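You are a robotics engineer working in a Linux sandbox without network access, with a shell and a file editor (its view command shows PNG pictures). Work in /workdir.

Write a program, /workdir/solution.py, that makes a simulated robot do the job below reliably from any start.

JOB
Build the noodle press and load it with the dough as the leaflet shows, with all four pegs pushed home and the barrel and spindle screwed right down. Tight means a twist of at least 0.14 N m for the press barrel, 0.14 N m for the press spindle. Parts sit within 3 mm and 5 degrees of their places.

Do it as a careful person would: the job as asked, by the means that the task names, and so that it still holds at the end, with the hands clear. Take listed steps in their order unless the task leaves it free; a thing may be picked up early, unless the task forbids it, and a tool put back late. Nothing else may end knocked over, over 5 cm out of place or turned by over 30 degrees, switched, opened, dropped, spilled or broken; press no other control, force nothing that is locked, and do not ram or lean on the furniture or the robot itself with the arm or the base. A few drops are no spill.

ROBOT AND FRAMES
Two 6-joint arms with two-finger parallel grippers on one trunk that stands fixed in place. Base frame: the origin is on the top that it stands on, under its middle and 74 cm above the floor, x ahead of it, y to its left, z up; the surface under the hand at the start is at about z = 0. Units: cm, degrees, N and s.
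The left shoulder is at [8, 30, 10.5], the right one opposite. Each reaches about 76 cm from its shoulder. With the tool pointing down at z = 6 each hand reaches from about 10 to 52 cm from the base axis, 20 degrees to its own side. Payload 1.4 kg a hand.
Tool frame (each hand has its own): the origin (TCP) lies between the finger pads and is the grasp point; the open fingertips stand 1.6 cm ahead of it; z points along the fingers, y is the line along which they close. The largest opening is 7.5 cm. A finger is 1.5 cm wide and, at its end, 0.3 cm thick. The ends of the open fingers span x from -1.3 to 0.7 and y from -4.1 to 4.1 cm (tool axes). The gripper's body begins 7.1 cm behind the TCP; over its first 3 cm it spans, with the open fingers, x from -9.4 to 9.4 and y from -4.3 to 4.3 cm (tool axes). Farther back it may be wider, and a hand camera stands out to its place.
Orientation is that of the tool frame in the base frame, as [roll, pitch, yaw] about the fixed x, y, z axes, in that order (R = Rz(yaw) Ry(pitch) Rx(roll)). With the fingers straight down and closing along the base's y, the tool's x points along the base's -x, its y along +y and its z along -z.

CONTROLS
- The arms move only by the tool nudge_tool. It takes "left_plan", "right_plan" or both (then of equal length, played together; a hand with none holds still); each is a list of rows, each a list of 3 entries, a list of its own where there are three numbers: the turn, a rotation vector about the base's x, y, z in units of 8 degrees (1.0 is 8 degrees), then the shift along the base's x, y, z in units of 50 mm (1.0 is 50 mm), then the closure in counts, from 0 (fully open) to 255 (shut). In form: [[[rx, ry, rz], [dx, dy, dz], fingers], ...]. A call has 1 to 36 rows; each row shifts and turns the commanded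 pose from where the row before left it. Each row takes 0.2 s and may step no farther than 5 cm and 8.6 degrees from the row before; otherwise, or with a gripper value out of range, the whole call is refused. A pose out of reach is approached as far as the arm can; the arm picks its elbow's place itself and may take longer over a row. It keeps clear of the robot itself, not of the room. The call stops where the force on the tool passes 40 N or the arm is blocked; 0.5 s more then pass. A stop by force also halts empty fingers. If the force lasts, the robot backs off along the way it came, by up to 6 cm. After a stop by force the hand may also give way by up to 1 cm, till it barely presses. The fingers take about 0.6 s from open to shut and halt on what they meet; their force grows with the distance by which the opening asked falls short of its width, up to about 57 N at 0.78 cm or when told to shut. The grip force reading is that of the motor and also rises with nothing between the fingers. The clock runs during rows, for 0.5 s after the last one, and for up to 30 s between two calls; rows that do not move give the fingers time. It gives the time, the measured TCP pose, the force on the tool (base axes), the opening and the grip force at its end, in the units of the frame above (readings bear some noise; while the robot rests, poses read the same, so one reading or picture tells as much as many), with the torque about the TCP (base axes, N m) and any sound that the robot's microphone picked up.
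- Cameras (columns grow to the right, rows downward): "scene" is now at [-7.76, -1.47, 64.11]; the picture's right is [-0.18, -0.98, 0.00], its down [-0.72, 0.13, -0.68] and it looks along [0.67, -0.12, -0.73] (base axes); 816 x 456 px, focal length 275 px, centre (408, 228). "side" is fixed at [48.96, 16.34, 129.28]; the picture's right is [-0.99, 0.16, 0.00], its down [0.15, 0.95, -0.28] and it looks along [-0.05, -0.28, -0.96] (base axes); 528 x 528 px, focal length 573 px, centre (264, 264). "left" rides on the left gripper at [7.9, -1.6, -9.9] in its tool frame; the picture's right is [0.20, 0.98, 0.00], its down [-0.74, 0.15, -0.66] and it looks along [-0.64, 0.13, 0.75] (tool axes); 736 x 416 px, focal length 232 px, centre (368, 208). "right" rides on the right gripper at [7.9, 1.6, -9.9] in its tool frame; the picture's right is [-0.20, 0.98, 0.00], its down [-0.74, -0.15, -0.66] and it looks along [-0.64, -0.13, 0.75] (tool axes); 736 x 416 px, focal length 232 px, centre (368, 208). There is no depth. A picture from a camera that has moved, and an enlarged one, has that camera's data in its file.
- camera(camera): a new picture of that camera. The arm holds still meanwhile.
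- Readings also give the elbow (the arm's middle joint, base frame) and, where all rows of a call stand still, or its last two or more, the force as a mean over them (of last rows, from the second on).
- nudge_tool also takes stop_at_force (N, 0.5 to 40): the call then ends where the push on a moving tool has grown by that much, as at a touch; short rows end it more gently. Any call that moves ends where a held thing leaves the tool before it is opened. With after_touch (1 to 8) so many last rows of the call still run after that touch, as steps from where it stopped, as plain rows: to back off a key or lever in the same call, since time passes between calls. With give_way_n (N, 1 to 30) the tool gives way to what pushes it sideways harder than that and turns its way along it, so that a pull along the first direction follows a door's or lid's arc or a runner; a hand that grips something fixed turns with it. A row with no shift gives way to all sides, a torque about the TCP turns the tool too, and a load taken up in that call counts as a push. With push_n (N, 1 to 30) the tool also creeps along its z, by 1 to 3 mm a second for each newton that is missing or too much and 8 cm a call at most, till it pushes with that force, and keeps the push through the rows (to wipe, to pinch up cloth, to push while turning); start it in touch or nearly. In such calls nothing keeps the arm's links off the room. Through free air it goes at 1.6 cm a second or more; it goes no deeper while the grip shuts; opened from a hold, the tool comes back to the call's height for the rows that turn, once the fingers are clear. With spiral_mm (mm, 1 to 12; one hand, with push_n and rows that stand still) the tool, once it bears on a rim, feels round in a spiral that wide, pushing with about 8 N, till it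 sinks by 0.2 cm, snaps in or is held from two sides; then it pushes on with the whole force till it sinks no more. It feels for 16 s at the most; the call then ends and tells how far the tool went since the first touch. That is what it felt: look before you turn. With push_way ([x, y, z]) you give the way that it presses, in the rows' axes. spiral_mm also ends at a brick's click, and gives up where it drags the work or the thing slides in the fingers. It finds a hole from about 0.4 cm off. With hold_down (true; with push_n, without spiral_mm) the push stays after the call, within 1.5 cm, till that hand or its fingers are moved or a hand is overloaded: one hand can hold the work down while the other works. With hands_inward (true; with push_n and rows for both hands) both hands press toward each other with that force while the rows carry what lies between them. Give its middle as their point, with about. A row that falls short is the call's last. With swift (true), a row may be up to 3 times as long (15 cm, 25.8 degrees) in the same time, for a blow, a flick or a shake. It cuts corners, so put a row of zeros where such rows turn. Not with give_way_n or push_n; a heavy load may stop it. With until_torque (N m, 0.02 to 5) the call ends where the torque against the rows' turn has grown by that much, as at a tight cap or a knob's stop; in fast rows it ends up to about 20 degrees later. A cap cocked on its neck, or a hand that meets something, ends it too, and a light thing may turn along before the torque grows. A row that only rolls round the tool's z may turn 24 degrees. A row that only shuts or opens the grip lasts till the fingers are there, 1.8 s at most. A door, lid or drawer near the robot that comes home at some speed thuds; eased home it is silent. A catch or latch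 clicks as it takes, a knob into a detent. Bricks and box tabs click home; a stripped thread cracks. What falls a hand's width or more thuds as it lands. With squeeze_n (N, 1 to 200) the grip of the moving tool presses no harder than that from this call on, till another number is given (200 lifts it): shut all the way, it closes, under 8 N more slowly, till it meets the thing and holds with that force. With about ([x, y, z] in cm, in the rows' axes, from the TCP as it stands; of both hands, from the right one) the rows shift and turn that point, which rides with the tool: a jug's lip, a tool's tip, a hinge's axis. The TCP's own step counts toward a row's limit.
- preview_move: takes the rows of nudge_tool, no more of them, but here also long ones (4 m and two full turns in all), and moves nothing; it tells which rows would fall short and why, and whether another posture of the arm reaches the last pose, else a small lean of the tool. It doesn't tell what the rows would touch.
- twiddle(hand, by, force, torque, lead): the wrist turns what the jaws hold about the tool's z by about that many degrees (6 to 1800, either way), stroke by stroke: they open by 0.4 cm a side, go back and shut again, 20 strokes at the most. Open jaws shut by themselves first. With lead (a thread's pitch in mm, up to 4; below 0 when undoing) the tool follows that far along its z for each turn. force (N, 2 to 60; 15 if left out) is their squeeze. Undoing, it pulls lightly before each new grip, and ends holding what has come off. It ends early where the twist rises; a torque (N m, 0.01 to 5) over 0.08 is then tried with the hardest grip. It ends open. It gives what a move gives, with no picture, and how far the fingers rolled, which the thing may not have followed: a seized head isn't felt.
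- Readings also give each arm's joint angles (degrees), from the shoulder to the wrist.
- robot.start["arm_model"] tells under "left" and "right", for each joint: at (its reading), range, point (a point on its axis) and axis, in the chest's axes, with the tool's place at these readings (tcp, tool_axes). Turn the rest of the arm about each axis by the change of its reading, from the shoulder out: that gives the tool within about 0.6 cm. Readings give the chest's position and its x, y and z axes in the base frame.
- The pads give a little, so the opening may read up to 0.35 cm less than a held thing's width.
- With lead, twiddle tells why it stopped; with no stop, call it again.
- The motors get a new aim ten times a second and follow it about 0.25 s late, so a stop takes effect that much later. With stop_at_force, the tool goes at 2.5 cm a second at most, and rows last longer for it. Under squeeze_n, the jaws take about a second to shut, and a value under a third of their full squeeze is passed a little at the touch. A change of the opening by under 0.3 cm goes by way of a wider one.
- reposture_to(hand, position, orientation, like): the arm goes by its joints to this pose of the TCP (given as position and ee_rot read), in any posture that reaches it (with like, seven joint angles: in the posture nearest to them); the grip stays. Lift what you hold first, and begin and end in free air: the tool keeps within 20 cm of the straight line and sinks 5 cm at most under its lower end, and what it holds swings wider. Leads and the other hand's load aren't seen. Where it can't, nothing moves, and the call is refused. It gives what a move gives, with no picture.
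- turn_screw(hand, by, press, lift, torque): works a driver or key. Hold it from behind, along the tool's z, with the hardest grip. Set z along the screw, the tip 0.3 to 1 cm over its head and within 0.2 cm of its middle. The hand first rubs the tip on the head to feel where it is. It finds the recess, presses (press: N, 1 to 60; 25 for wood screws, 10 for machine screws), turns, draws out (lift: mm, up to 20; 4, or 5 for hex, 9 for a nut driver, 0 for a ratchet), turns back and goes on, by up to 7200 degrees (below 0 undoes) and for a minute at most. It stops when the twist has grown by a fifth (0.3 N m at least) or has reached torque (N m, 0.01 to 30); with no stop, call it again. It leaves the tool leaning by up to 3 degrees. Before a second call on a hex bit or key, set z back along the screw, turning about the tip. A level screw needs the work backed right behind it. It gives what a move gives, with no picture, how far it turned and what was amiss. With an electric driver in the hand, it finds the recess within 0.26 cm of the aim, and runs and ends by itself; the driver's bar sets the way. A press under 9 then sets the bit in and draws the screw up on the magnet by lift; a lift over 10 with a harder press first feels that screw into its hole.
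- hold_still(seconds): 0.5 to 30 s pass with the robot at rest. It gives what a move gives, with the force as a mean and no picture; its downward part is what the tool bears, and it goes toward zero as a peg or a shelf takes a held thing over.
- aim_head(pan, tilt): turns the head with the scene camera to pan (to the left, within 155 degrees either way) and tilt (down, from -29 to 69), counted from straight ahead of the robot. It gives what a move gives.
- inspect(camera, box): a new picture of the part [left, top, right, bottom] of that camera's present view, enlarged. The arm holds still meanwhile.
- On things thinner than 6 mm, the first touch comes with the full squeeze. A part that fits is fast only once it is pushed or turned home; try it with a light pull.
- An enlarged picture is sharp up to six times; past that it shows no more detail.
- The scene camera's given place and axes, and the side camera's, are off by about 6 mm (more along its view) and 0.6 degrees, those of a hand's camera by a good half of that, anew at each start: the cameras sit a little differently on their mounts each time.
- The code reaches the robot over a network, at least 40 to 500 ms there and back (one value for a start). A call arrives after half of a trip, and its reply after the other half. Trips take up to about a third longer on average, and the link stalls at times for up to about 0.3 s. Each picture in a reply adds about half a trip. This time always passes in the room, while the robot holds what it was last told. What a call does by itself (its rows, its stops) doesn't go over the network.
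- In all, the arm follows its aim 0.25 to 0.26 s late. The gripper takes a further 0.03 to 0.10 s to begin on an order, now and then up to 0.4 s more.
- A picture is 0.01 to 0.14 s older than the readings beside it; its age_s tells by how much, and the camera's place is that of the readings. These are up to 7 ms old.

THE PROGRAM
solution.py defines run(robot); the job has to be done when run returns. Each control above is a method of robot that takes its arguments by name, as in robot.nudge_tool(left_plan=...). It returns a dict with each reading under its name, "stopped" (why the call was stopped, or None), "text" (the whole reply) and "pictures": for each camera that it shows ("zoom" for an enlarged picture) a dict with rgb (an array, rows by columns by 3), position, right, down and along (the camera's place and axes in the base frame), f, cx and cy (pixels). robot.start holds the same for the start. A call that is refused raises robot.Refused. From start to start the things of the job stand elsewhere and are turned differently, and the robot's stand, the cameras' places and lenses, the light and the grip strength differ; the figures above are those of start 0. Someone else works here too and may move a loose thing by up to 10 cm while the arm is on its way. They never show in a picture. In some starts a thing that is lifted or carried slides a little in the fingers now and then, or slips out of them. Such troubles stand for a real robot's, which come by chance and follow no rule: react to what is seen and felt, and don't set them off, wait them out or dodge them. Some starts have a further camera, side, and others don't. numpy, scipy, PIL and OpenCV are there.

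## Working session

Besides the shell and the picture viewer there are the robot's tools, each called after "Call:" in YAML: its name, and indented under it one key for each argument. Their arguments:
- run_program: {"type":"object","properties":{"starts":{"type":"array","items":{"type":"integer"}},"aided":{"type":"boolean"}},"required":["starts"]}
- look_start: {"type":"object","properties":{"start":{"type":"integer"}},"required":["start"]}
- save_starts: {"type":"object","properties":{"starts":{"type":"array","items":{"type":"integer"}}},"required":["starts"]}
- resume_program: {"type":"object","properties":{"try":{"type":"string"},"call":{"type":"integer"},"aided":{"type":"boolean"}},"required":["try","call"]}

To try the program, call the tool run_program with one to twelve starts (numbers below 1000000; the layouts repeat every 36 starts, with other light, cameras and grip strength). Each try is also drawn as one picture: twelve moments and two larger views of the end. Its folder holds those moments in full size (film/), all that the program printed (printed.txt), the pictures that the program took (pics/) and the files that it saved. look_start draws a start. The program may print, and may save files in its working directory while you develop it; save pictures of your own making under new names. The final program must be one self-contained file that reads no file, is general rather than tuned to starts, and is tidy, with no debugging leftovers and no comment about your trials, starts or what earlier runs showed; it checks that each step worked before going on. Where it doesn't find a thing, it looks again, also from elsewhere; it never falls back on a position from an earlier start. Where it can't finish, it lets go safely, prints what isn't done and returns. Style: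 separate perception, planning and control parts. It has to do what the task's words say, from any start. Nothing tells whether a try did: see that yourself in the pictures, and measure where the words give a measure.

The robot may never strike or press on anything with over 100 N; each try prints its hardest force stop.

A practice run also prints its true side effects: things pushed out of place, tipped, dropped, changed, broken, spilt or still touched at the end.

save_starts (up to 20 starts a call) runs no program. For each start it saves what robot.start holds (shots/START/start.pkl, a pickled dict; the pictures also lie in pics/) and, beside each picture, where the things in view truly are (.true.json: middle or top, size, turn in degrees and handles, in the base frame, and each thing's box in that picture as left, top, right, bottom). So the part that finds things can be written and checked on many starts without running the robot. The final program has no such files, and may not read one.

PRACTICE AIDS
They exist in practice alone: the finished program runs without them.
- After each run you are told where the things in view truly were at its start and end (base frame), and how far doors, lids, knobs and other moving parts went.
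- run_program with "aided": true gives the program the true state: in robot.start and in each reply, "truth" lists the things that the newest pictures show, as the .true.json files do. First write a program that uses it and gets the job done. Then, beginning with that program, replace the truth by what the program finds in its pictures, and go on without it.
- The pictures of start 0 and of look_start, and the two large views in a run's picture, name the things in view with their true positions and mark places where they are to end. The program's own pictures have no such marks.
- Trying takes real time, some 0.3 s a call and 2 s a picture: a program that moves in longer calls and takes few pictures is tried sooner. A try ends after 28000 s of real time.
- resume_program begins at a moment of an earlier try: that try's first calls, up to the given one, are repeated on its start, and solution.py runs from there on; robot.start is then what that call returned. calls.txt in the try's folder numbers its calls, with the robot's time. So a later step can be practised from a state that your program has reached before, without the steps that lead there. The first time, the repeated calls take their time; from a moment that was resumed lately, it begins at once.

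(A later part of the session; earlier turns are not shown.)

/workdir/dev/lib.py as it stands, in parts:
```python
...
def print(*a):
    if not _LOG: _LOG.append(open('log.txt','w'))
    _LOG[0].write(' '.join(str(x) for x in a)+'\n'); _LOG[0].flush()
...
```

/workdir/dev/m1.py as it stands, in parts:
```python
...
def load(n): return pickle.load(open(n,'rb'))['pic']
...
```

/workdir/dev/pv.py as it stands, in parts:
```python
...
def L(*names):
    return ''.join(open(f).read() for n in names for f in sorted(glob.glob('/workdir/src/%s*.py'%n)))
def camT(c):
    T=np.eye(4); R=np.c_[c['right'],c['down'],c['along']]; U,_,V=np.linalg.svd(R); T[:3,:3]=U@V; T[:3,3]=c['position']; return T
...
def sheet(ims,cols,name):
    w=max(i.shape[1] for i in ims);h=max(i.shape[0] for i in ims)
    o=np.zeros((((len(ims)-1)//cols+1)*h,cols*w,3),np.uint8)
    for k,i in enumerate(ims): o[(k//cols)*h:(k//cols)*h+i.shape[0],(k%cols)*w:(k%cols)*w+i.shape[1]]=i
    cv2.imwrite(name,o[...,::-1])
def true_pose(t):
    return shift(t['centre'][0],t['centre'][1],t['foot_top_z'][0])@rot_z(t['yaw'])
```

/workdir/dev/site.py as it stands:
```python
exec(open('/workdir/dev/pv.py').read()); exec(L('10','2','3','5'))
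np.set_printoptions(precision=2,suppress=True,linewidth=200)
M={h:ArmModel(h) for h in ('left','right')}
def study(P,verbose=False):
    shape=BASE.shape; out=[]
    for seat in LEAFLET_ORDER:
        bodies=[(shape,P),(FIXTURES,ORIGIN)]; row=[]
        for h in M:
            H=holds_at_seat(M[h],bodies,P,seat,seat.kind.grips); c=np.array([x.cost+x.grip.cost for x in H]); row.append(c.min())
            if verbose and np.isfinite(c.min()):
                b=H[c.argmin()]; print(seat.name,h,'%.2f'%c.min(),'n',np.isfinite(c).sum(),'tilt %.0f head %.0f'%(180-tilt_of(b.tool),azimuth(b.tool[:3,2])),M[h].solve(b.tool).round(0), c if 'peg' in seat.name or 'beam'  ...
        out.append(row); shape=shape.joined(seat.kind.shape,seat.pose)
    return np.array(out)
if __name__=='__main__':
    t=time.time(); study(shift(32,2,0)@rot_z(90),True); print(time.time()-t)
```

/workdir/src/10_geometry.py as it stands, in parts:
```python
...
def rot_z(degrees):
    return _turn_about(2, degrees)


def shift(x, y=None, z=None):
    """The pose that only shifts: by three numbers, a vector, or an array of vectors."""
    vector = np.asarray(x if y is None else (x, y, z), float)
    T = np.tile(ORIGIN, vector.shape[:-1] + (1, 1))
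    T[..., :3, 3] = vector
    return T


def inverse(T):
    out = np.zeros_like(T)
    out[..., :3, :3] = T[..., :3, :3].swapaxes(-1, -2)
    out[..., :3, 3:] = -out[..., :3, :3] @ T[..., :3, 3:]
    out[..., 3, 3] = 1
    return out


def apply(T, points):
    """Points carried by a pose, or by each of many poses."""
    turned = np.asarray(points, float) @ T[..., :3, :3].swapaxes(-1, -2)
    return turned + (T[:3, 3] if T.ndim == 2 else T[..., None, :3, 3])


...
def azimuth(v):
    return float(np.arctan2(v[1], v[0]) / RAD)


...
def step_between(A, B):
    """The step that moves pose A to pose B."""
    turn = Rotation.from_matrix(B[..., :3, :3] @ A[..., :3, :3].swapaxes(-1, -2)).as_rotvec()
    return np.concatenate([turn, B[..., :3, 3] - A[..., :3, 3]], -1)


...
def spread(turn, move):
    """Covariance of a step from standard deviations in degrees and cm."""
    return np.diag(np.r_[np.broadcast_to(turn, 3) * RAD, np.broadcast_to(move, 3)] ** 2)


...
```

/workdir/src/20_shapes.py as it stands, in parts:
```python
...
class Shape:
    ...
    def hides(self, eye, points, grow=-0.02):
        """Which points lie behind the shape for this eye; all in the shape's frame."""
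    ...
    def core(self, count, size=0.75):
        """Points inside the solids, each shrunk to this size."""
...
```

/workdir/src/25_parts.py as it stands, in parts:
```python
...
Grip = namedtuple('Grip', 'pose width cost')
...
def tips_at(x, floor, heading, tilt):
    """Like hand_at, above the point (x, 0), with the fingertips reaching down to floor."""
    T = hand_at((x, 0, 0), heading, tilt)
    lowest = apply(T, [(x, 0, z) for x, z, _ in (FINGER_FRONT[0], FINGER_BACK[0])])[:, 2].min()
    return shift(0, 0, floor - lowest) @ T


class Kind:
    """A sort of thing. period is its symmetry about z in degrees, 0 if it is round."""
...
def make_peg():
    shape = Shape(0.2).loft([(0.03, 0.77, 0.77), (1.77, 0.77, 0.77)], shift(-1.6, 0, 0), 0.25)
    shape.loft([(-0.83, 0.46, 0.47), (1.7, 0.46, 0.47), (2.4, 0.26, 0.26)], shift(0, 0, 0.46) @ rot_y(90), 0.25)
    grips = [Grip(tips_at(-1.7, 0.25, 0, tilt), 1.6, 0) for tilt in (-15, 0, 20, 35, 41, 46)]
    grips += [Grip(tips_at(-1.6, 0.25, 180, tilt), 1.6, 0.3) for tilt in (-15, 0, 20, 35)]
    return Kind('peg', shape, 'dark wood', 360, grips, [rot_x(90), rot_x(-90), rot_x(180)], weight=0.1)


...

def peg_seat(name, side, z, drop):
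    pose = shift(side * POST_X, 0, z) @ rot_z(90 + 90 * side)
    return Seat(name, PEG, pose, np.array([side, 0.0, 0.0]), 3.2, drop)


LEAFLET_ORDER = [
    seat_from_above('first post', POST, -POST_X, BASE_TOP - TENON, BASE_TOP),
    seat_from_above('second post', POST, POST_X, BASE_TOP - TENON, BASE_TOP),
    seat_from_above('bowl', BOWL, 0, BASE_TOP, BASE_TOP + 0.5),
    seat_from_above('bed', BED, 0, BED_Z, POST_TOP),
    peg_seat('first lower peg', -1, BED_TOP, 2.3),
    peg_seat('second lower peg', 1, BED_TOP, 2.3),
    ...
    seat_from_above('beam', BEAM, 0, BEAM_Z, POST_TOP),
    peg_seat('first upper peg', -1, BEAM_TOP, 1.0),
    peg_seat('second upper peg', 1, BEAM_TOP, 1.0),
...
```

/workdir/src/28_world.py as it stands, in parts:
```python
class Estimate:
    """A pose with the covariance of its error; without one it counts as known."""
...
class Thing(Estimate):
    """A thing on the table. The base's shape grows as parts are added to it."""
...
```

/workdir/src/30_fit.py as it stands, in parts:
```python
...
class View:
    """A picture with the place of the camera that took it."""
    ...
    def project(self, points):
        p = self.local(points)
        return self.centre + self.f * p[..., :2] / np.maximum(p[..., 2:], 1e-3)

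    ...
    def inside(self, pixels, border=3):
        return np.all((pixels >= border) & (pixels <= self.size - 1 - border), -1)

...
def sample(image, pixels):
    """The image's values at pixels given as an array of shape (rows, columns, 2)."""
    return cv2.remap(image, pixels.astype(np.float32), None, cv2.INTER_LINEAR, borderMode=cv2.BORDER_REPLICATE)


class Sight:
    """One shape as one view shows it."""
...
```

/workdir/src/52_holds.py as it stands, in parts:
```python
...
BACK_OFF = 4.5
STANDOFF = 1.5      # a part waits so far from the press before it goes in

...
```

```bash
cd /workdir && python - <<'E'
s=open('src/25_parts.py').read()
old=s[s.index("    grips = [Grip(tips_at(-1.7, 0.25"):s.index("    return Kind('peg'")]
new='''    grips = [Grip(tips_at(-1.7, 0.3, 0, tilt), 1.55, 0) for tilt in (-15, 0, 20, 35, 43, 47)]
    grips += [Grip(tips_at(-1.6, 0.3, 180, tilt), 1.55, 0.3) for tilt in (-15, 0, 20, 35)]
    grips += [Grip(tips_at(-1.6, 1.02, heading, tilt), 1.55, 0.6) for heading in (-90, 90) for tilt in (32, 40, 47)]
'''
s=s.replace(old,new)
s=s.replace("def peg_seat(name, side, z, drop):","def peg_seat(name, side, z):").replace("0.0, 0.0]), 3.2, drop)","0.0, 0.0]), 3.2, 2.15)").replace("BED_TOP, 2.3)","BED_TOP)").replace("BEAM_TOP, 1.0)","BEAM_TOP)")
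open('src/25_parts.py','w').write(s)
s=open('src/52_holds.py').read()
s=s.replace("STANDOFF = 1.5 ","STANDOFF = 1.2 ")
open('src/52_holds.py','w').write(s)
E
cat > dev/t2.py <<'E'
exec(open('/workdir/dev/site.py').read().split("if __name__")[0])
print([s.name for s in LEAFLET_ORDER])
for x in (22,26,30,34,38):
  for y in (-12,-6,0,6,12,18):
    yaw=90+azimuth((x-6,y))*.7
    o=study(shift(x,y,0)@rot_z(yaw)); best=o.min(1); own=np.array([o[i,j] for i,j in enumerate([0,0,1,0,1,0,1,1,1,1,0,1,1,1])])
    print(x,y,'%3.0f'%yaw,'%.1f'%(best.sum()),' '.join('%.1f%s'%(b,'*' if a>b+1.5 else ' ') for a,b in zip(own,best)))
E
export OMP_NUM_THREADS=1; python dev/t2.py
```

```text
['first post', 'second post', 'bowl', 'bed', 'first lower peg', 'second lower peg', 'die', 'barrel', 'dough', 'plunger', 'beam', 'first upper peg', 'second upper peg', 'spindle']
22 -12  64 inf 0.4  0.3  0.9  0.4  inf  1.8  0.9  0.2  2.2  0.6  0.8* inf  0.7  0.6 
22 -6  76 inf 0.8  0.5  1.1  0.4  inf  1.8  0.9  0.2  2.1  0.6  0.6  inf  1.0  0.3 
22 0  90 inf 1.4  1.4  1.1  0.6  2.1  2.1  1.1  0.5  2.3  0.7  0.6  inf  inf  0.1 
22 6 104 inf 0.5* 0.8* 1.1  0.4* 1.8  inf  0.9  0.2  2.1  0.6  0.6  1.0  inf  0.3 
22 12 116 inf 0.3* 0.4* 0.9  0.4* 1.8  inf  0.9  0.2  2.2  0.6  0.8  0.7  inf  0.6 
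22 18 124 inf 0.3* 0.7* 1.0  inf  2.0  inf  1.2  0.3  2.3  0.6  2.5  0.7  inf  2.0 
26 -12  68 inf 0.4  0.3  1.1  0.4  4.0  1.8  0.9  0.2  2.2  0.6  0.8* inf  0.7  0.5 
26 -6  78 inf 0.7  0.4  1.1  0.4  2.4  1.8  0.9  0.2  2.1  0.6  0.7  inf  0.8  0.2 
26 0  90 15.1 0.9  0.9  1.1  0.4  1.9  1.9  0.9  0.4  2.2  0.6  0.7  1.6  1.6* 0.2 
26 6 102 inf 0.4* 0.7* 1.1  0.4  1.8  2.4  0.8  0.2  2.1  0.6  0.7  0.8  inf  0.2 
26 12 112 inf 0.3* 0.4* 1.1  0.4* 1.8  4.0  0.9  0.2  2.3  0.6  0.8  0.7  inf  0.5 
26 18 119 inf 0.3* 0.3* 1.1  6.2  2.0  inf  1.2  0.3  2.3  0.6  1.3  0.7  inf  1.1 
30 -12  71 inf 0.4  0.3  1.1  0.5* 2.3  1.8  0.9  0.3  2.2  0.6  0.8* inf  0.7* 0.4 
30 -6  80 13.1 0.5  0.3  1.1  0.4  1.9  1.8  0.9  0.2  2.2  0.6  0.7  1.6  0.7* 0.3 
30 0  90 12.9 0.5  0.5  1.2  0.4  1.8  1.8  0.9  0.2  2.1  0.5  0.7  1.0  1.0* 0.3 
30 6 100 13.1 0.3  0.5  1.1  0.4  1.8  1.9  0.8  0.2  2.2  0.6  0.7  0.7  1.6* 0.3 
30 12 109 inf 0.3  0.4  1.1  0.5  1.8  2.3  0.9  0.3  2.2  0.6  0.8  0.7  inf  0.4 
30 18 116 inf 0.3  0.6* 1.1  0.6  2.1  inf  0.9  0.4  2.2  0.7  1.1  0.7  inf  1.1 
34 -12  74 13.0 0.3  0.3  1.1  0.4* 2.0  1.9  0.8  0.2  2.1  0.5  0.9* 1.2  0.7* 0.6 
34 -6  82 12.2 0.4  0.3  1.1  0.4  1.8  1.8  0.8  0.2  2.1  0.5  0.8* 0.9  0.7* 0.5 
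34 0  90 12.4 0.3  0.3  1.1  0.4  1.8  1.8  0.8  0.2  2.1  0.5  1.0  0.8  0.8* 0.5 
34 6  98 12.3 0.3  0.4  1.1  0.4  1.8  1.8  0.9  0.2  2.1  0.5  0.8  0.7  0.9* 0.5 
34 12 106 12.9 0.3  0.3  1.1  0.4  1.9  2.0  0.9  0.2  2.1  0.5  0.9  0.7  1.2* 0.6 
34 18 113 16.2 0.3  1.2  1.1  0.3  2.9  2.7  0.8  0.2  2.1  0.5  1.2  0.7  1.5* 0.7 
38 -12  76 12.4 0.4  0.3  1.1  0.2* 2.0  2.0  0.8  0.1  2.0  0.4  1.2* 0.8  0.7* 0.6 
38 -6  83 12.1 0.3  0.3  1.1  0.2* 1.8  1.8  0.8  0.1  2.1  0.4  1.2* 0.7  0.7* 0.6 
38 0  90 inf 0.3  0.3  1.1  0.4  1.8  1.8  0.8  0.2  2.1  0.6  inf  0.7  0.7* 0.6 
38 6  97 12.1 0.3  0.3  1.1  0.2  1.8  1.8  0.8  0.1  2.1  0.4  1.2  0.7  0.7* 0.6 
38 12 104 12.4 0.3  0.4  1.1  0.2  2.0  2.0  0.8  0.1  2.0  0.4  1.2  0.7  0.8* 0.6 
38 18 111 15.3 0.3  0.8  1.1  0.1  3.2  2.4  0.7* 0.1  2.0* 0.4  1.6  1.3  0.9* 0.6 
```

```bash
cd /workdir && cat > dev/pano.py <<'E'
exec(open('/workdir/dev/pv.py').read()); exec(L('10','2','3'))
KIND={'press base':BASE,'press post':POST,'press bed':BED,'press beam':BEAM,'press peg':PEG,'press barrel':BARREL,'press plunger':PLUNGER,'press spindle':SPINDLE,'steel bowl':BOWL,'noodle die':DIE,'rice dough':DOUGH,'frame tray':FRAME_TRAY,'fittings tray':FITTINGS_TRAY}
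def stitch(wide,tiles):
    zoom=tiles[0]['f']/wide['f']; size=np.round(np.array(wide['rgb'].shape[1::-1])*zoom).astype(int)
    centre=np.array([wide['cx'],wide['cy']])*zoom; out=cv2.resize(wide['rgb'],tuple(size),interpolation=cv2.INTER_CUBIC)
    for t in tiles:
        k=t['f']/(wide['f']*zoom); M=np.array([[k,0,t['cx']-.5-k*(centre[0]-.5)],[0,k,t['cy']-.5-k*(centre[1]-.5)]])
        cv2.warpAffine(t['rgb'],M,tuple(size),out,cv2.INTER_LINEAR|cv2.WARP_INVERSE_MAP,cv2.BORDER_TRANSPARENT)
    return dict(wide,rgb=out,f=wide['f']*zoom,cx=centre[0],cy=centre[1])
if __name__=='__main__':
    ims=[]
    for k in (0,3,9,17,19,21):
        D=pickle.load(open('runs/009_start%d/pano.pkl'%k,'rb')); p=stitch(D['wide'],D['tiles']); print(p['rgb'].shape,len(D['tiles']),[round(t['f'],1) for t in D['tiles']],D['wide']['f'],D['wide']['position'])
        ims.append(cv2.resize(p['rgb'][150:1000,350:1850],None,fx=.62,fy=.62,interpolation=cv2.INTER_AREA))
    sheet(ims,2,'pics/a.png')
E
python dev/pano.py
```

```text
(1216, 2176, 3) 6 [732.2, 732.2, 732.2, 732.2, 732.2, 732.2] 274.6 [-8.46 -0.   62.98]
(1216, 2176, 3) 6 [799.1, 799.1, 799.1, 799.1, 799.1, 799.1] 299.7 [-8.46  0.   62.99]
(1216, 2176, 3) 6 [735.0, 735.0, 735.0, 735.0, 735.0, 735.0] 275.6 [-8.450e+00 -1.000e-02  6.298e+01]
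(1216, 2176, 3) 6 [782.9, 782.9, 782.9, 782.9, 782.9, 782.9] 293.6 [-8.46  0.   62.97]
(1216, 2176, 3) 9 [1003.7, 1003.7, 1003.7, 1003.7, 1003.7, 1003.7, 1003.7, 1003.7, 1003.7] 376.4 [-8.450e+00  1.000e-02  6.298e+01]
(1216, 2176, 3) 9 [946.1, 946.1, 946.1, 946.1, 946.1, 946.1, 946.1, 946.1, 946.1] 354.8 [-8.440e+00  1.000e-02  6.299e+01]
```

View /workdir/pics/a.png

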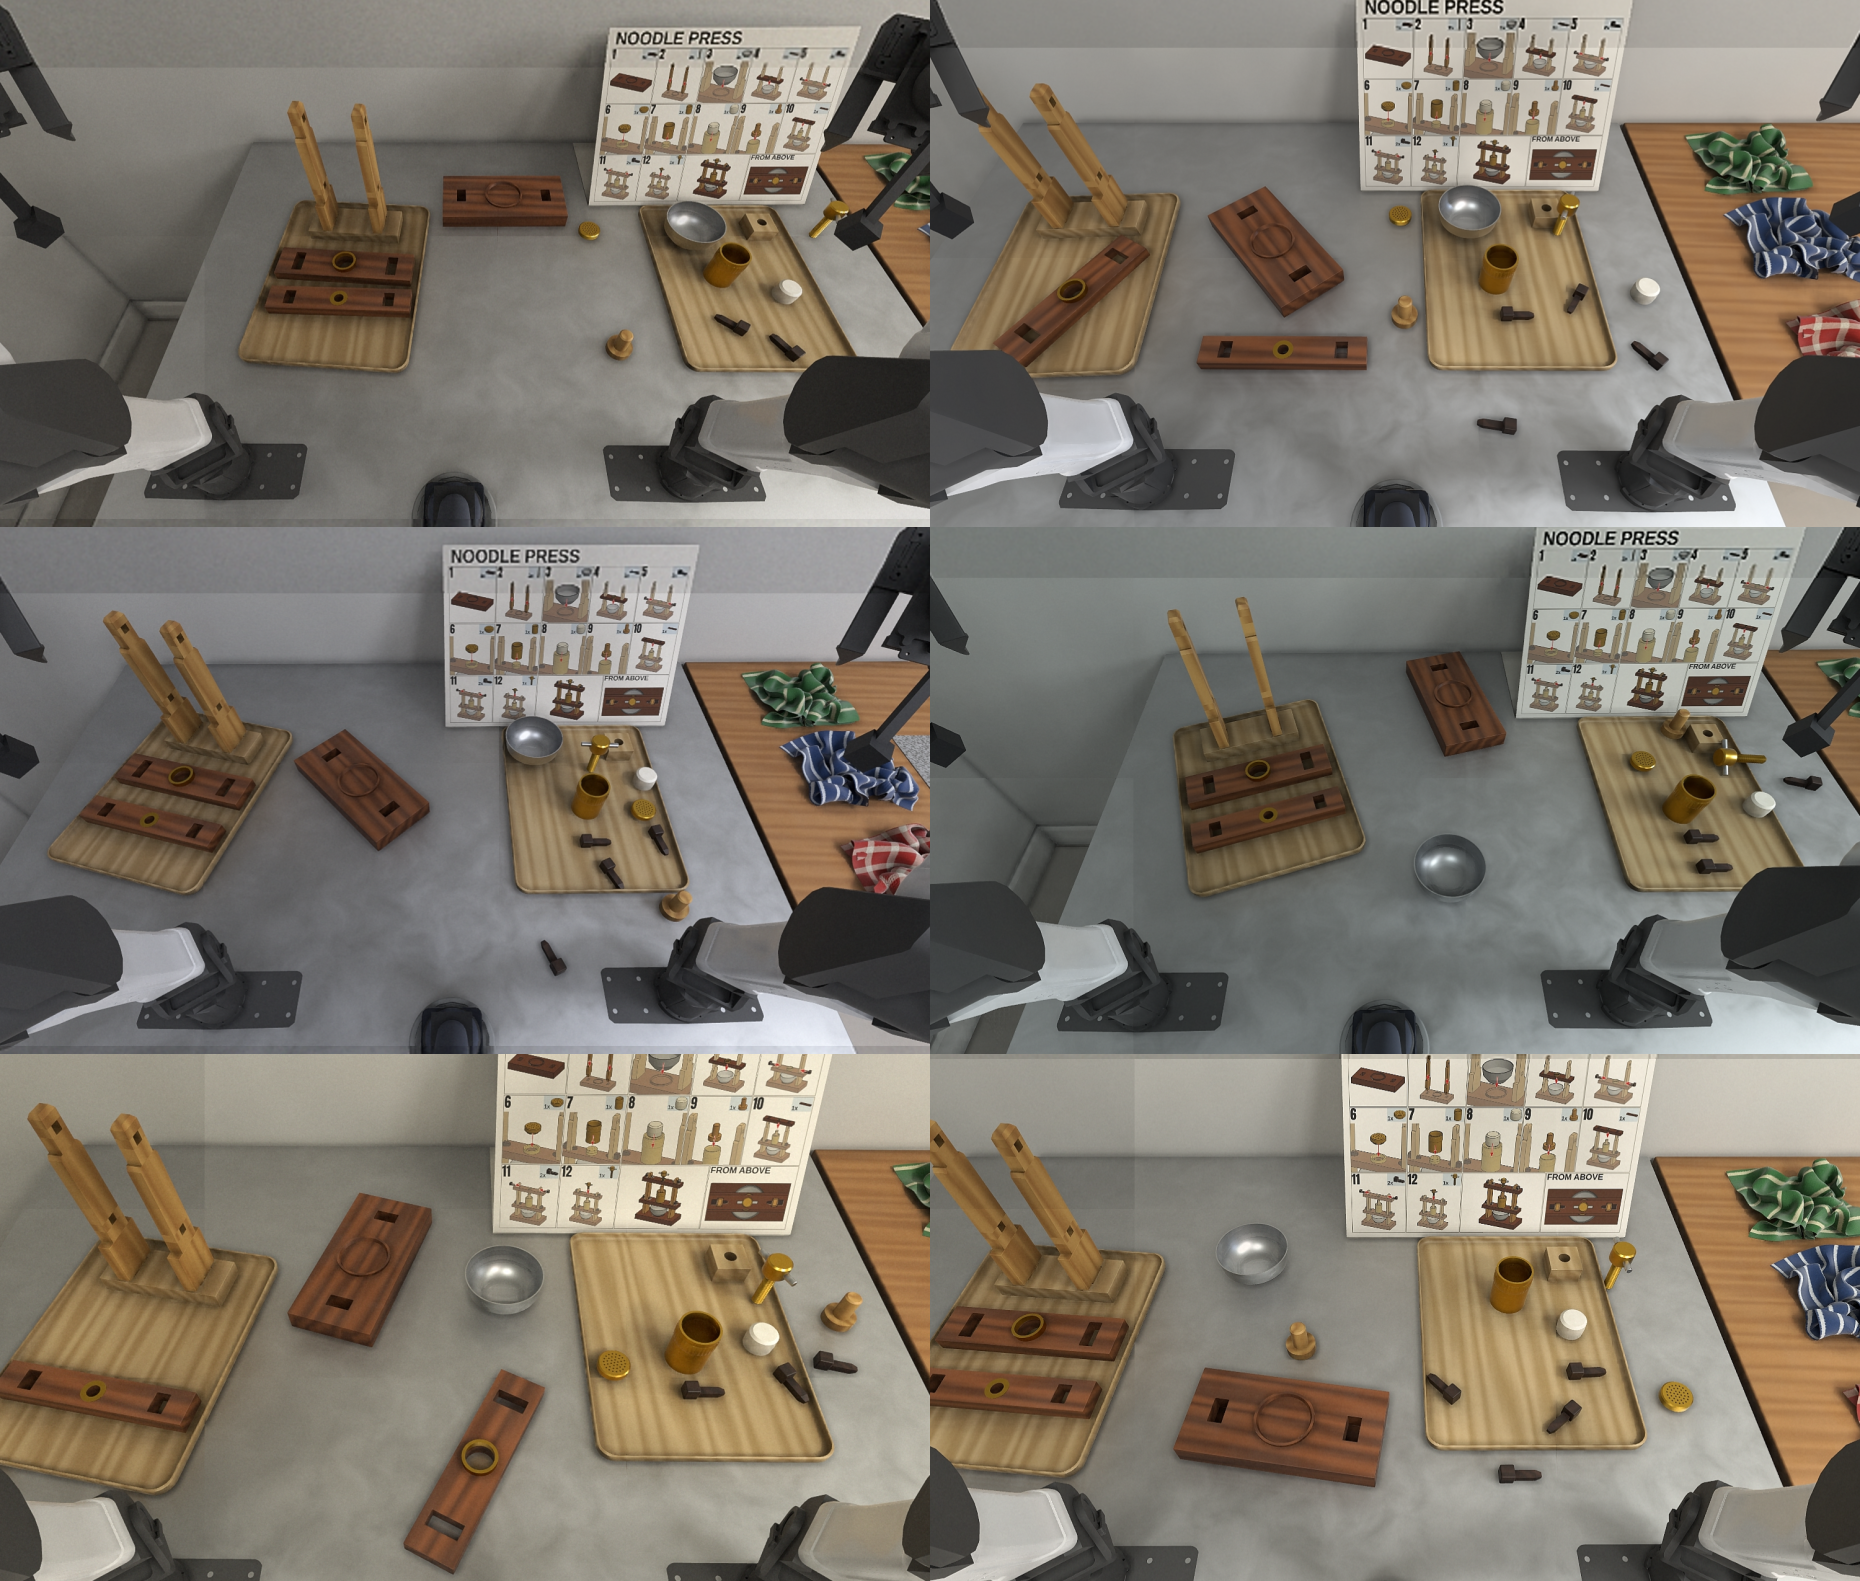

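```bash
cd /workdir && cat > dev/t3.py <<'E'
exec(open('/workdir/dev/pano.py').read().split("if __name__")[0])
np.set_printoptions(precision=2,suppress=True,linewidth=200)
from collections import defaultdict
C=defaultdict(list)
for f in sorted(glob.glob('runs/009_start*/pano.pkl')):
    D=pickle.load(open(f,'rb')); p=stitch(D['wide'],D['tiles']); cam=Estimate(camT(p),spread(.7,.7)); v=View(p,cam)
    th=[Thing(KIND[t['name']],true_pose(t)) for t in D['truth'] if t['tilt']<2]
    ss=[Sight(v,t.shape,t,[(o.shape,o) for o in th if o is not t]) for t in th]
    q=fit(ss,(1.5,.8,.4,.2))
    img=np.log(cv2.GaussianBlur(v.rgb,(0,0),1).astype(np.float32)+4)
    G=np.array([(x,y,0) for x in range(10,66,2) for y in range(-50,50,2)],float); c=sample(img,v.project(G)[None])[0]
    g=c[np.ptp(c,axis=1)<.3]; grey=np.median(g,0); print(f[5:16],np.exp(grey),np.array(q),step_between(camT(p),cam.T)/[RAD,RAD,RAD,1,1,1])
    def feat(c): c=c-grey; return np.c_[c[:,0]-c[:,1],c[:,1]-c[:,2],c[:,1]]
    C['table'].append(feat(g))
    for t in th:
        P=apply(t.T,t.shape.core(150) if 'tray' not in t.kind.name else np.random.uniform([-12,-16,.5],[12,16,.5],(150,3)))
        u=v.project(P); ok=v.inside(u)
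        for o in th:
            if o is not t: ok&=~o.shape.hides(apply(inverse(o.T),v.eye),apply(inverse(o.T),P),.2)
        if ok.any(): C[t.kind.name].append(feat(sample(img,u[ok][None])[0]))
im=np.full((700,1400,3),255,np.uint8); cols=[(128,128,128),(200,0,0),(255,140,0),(0,0,255),(255,0,255),(0,160,0),(0,200,200),(120,60,0),(200,100,100),(0,0,0),(180,180,0),(100,0,200),(0,255,0),(0,255,100)]
for k,(n,v) in enumerate(C.items()):
    v=np.concatenate(v); print(n,np.percentile(v,[10,50,90],axis=0).T.round(2).tolist()); cv2.putText(im,n,(5,20+18*k),0,.55,cols[k],2)
    for a,b,c in v[np.random.permutation(len(v))[:400]]:
        cv2.circle(im,(int(200+a*500),int(620-b*280)),1,cols[k],-1); cv2.circle(im,(int(1150+c*220),int(620-b*280)),1,cols[k],-1)
cv2.imwrite('pics/a.png',im[...,::-1])
E
python dev/t3.py
```

```text
009_start0/ [118.49 115.26 109.28] [0.83 0.8  0.82 0.7  0.8  0.82 0.72 0.84 0.79 0.86 0.87 0.26 0.11 0.79 0.76 0.72] [ 0.04 -0.32  0.32 -0.02 -0.51  0.43]
009_start1/ [149.13 151.96 146.66] [0.84 0.75 0.74 0.66 0.86 0.84 0.7  0.81 0.83 0.87 0.85 0.87 0.86 0.85 0.74 0.69] [ 0.59  0.21 -0.18  0.77  0.33 -0.31]
009_start11 [125.51 126.   126.  ] [0.76 0.64 0.69 0.77 0.79 0.71 0.67 0.77 0.86 0.85 0.85 0.85 0.86 0.78 0.77 0.67] [-0.11  0.02 -0.48  0.02  0.2  -0.56]
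009_start13 [ 93.84  98.   105.  ] [0.78 0.75 0.77 0.66 0.8  0.77 0.74 0.84 0.78 0.84 0.81 0.22 0.06 0.81 0.72 0.68] [-0.05 -0.51  0.11 -0.29 -0.47  0.24]
009_start17 [106.06 110.   108.  ] [0.82 0.79 0.86 0.62 0.85 0.8  0.75 0.83 0.84 0.86 0.84 0.86 0.05 0.8  0.71] [ 0.21  0.31 -0.31 -0.7  -0.51  0.6 ]
009_start19 [139.49 135.08 121.61] [0.84 0.73 0.77 0.69 0.86 0.74 0.75 0.86 0.82 0.85 0.83 0.88 0.86 0.85 0.77 0.63] [-0.15 -0.46  0.31  0.02  0.73  0.57]
009_start2/ [102.   103.01 101.49] [0.84 0.76 0.77 0.74 0.84 0.79 0.73 0.83 0.82 0.85 0.86 0.07 0.74 0.78 0.53 0.66] [-0.41 -0.25 -0.05  0.38 -0.1  -0.79]
009_start21 [143.03 140.28 131.08] [0.85 0.75 0.82 0.69 0.85 0.8  0.73 0.82 0.81 0.85 0.87 0.83 0.88 0.86 0.78 0.72] [-0.16 -0.24 -0.28 -0.2   0.24  0.84]
009_start3/ [128.93 127.25 123.6 ] [0.84 0.59 0.73 0.77 0.82 0.81 0.74 0.81 0.87 0.86 0.79 0.85 0.85 0.81 0.74 0.65] [ 0.18 -0.11  0.23 -0.74  0.71 -0.15]
009_start4/ [126.91 128.27 126.94] [0.85 0.69 0.76 0.69 0.86 0.74 0.73 0.86 0.83 0.85 0.83 0.85 0.85 0.81 0.77 0.7 ] [-0.15  0.57 -0.04 -0.3   0.44  0.85]
009_start7/ [113.84 112.41 113.75] [0.81 0.62 0.7  0.74 0.79 0.75 0.69 0.8  0.82 0.84 0.85 0.83 0.8  0.82 0.75 0.7 ] [ 0.14 -0.32 -0.04 -0.45  0.01  0.87]
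009_start9/ [112.   112.01 114.  ] [0.8  0.74 0.73 0.79 0.82 0.7  0.68 0.83 0.82 0.86 0.84 0.85 0.85 0.79 0.8  0.69] [-0.27  0.45 -0.63  0.63 -0.2   0.13]
table [[-0.01, -0.0, 0.03], [-0.02, -0.0, 0.03], [-0.24, 0.0, 0.3]]
base [[0.38, 0.42, 0.45], [0.24, 0.3, 0.36], [-0.86, -0.65, -0.51]]
post [[0.24, 0.27, 0.31], [0.44, 0.49, 0.54], [-0.49, -0.22, -0.02]]
bowl [[-0.02, -0.01, 0.0], [-0.04, -0.02, 0.0], [-0.33, -0.07, 0.33]]
bed [[0.31, 0.42, 0.5], [0.24, 0.33, 0.63], [-1.54, -0.82, -0.56]]
die [[0.23, 0.26, 0.28], [0.87, 0.95, 1.06], [-0.37, -0.2, -0.02]]
dough [[0.01, 0.02, 0.06], [0.02, 0.04, 0.1], [-0.07, 0.52, 0.66]]
plunger [[0.23, 0.27, 0.3], [0.44, 0.48, 0.55], [-0.55, -0.18, 0.08]]
beam [[0.35, 0.42, 0.49], [0.24, 0.33, 0.47], [-1.57, -0.72, -0.5]]
peg [[0.01, 0.15, 0.23], [0.0, 0.06, 0.22], [-1.41, -0.91, -0.66]]
barrel [[0.34, 0.42, 0.59], [1.04, 1.47, 1.73], [-1.62, -0.56, -0.38]]
spindle [[0.04, 0.25, 0.37], [0.07, 1.01, 1.32], [-0.66, -0.12, 0.22]]
frame tray [[0.15, 0.18, 0.2], [0.27, 0.31, 0.35], [-0.48, -0.22, -0.01]]
fittings tray [[0.13, 0.15, 0.17], [0.25, 0.28, 0.33], [-0.24, 0.06, 0.2]]
```

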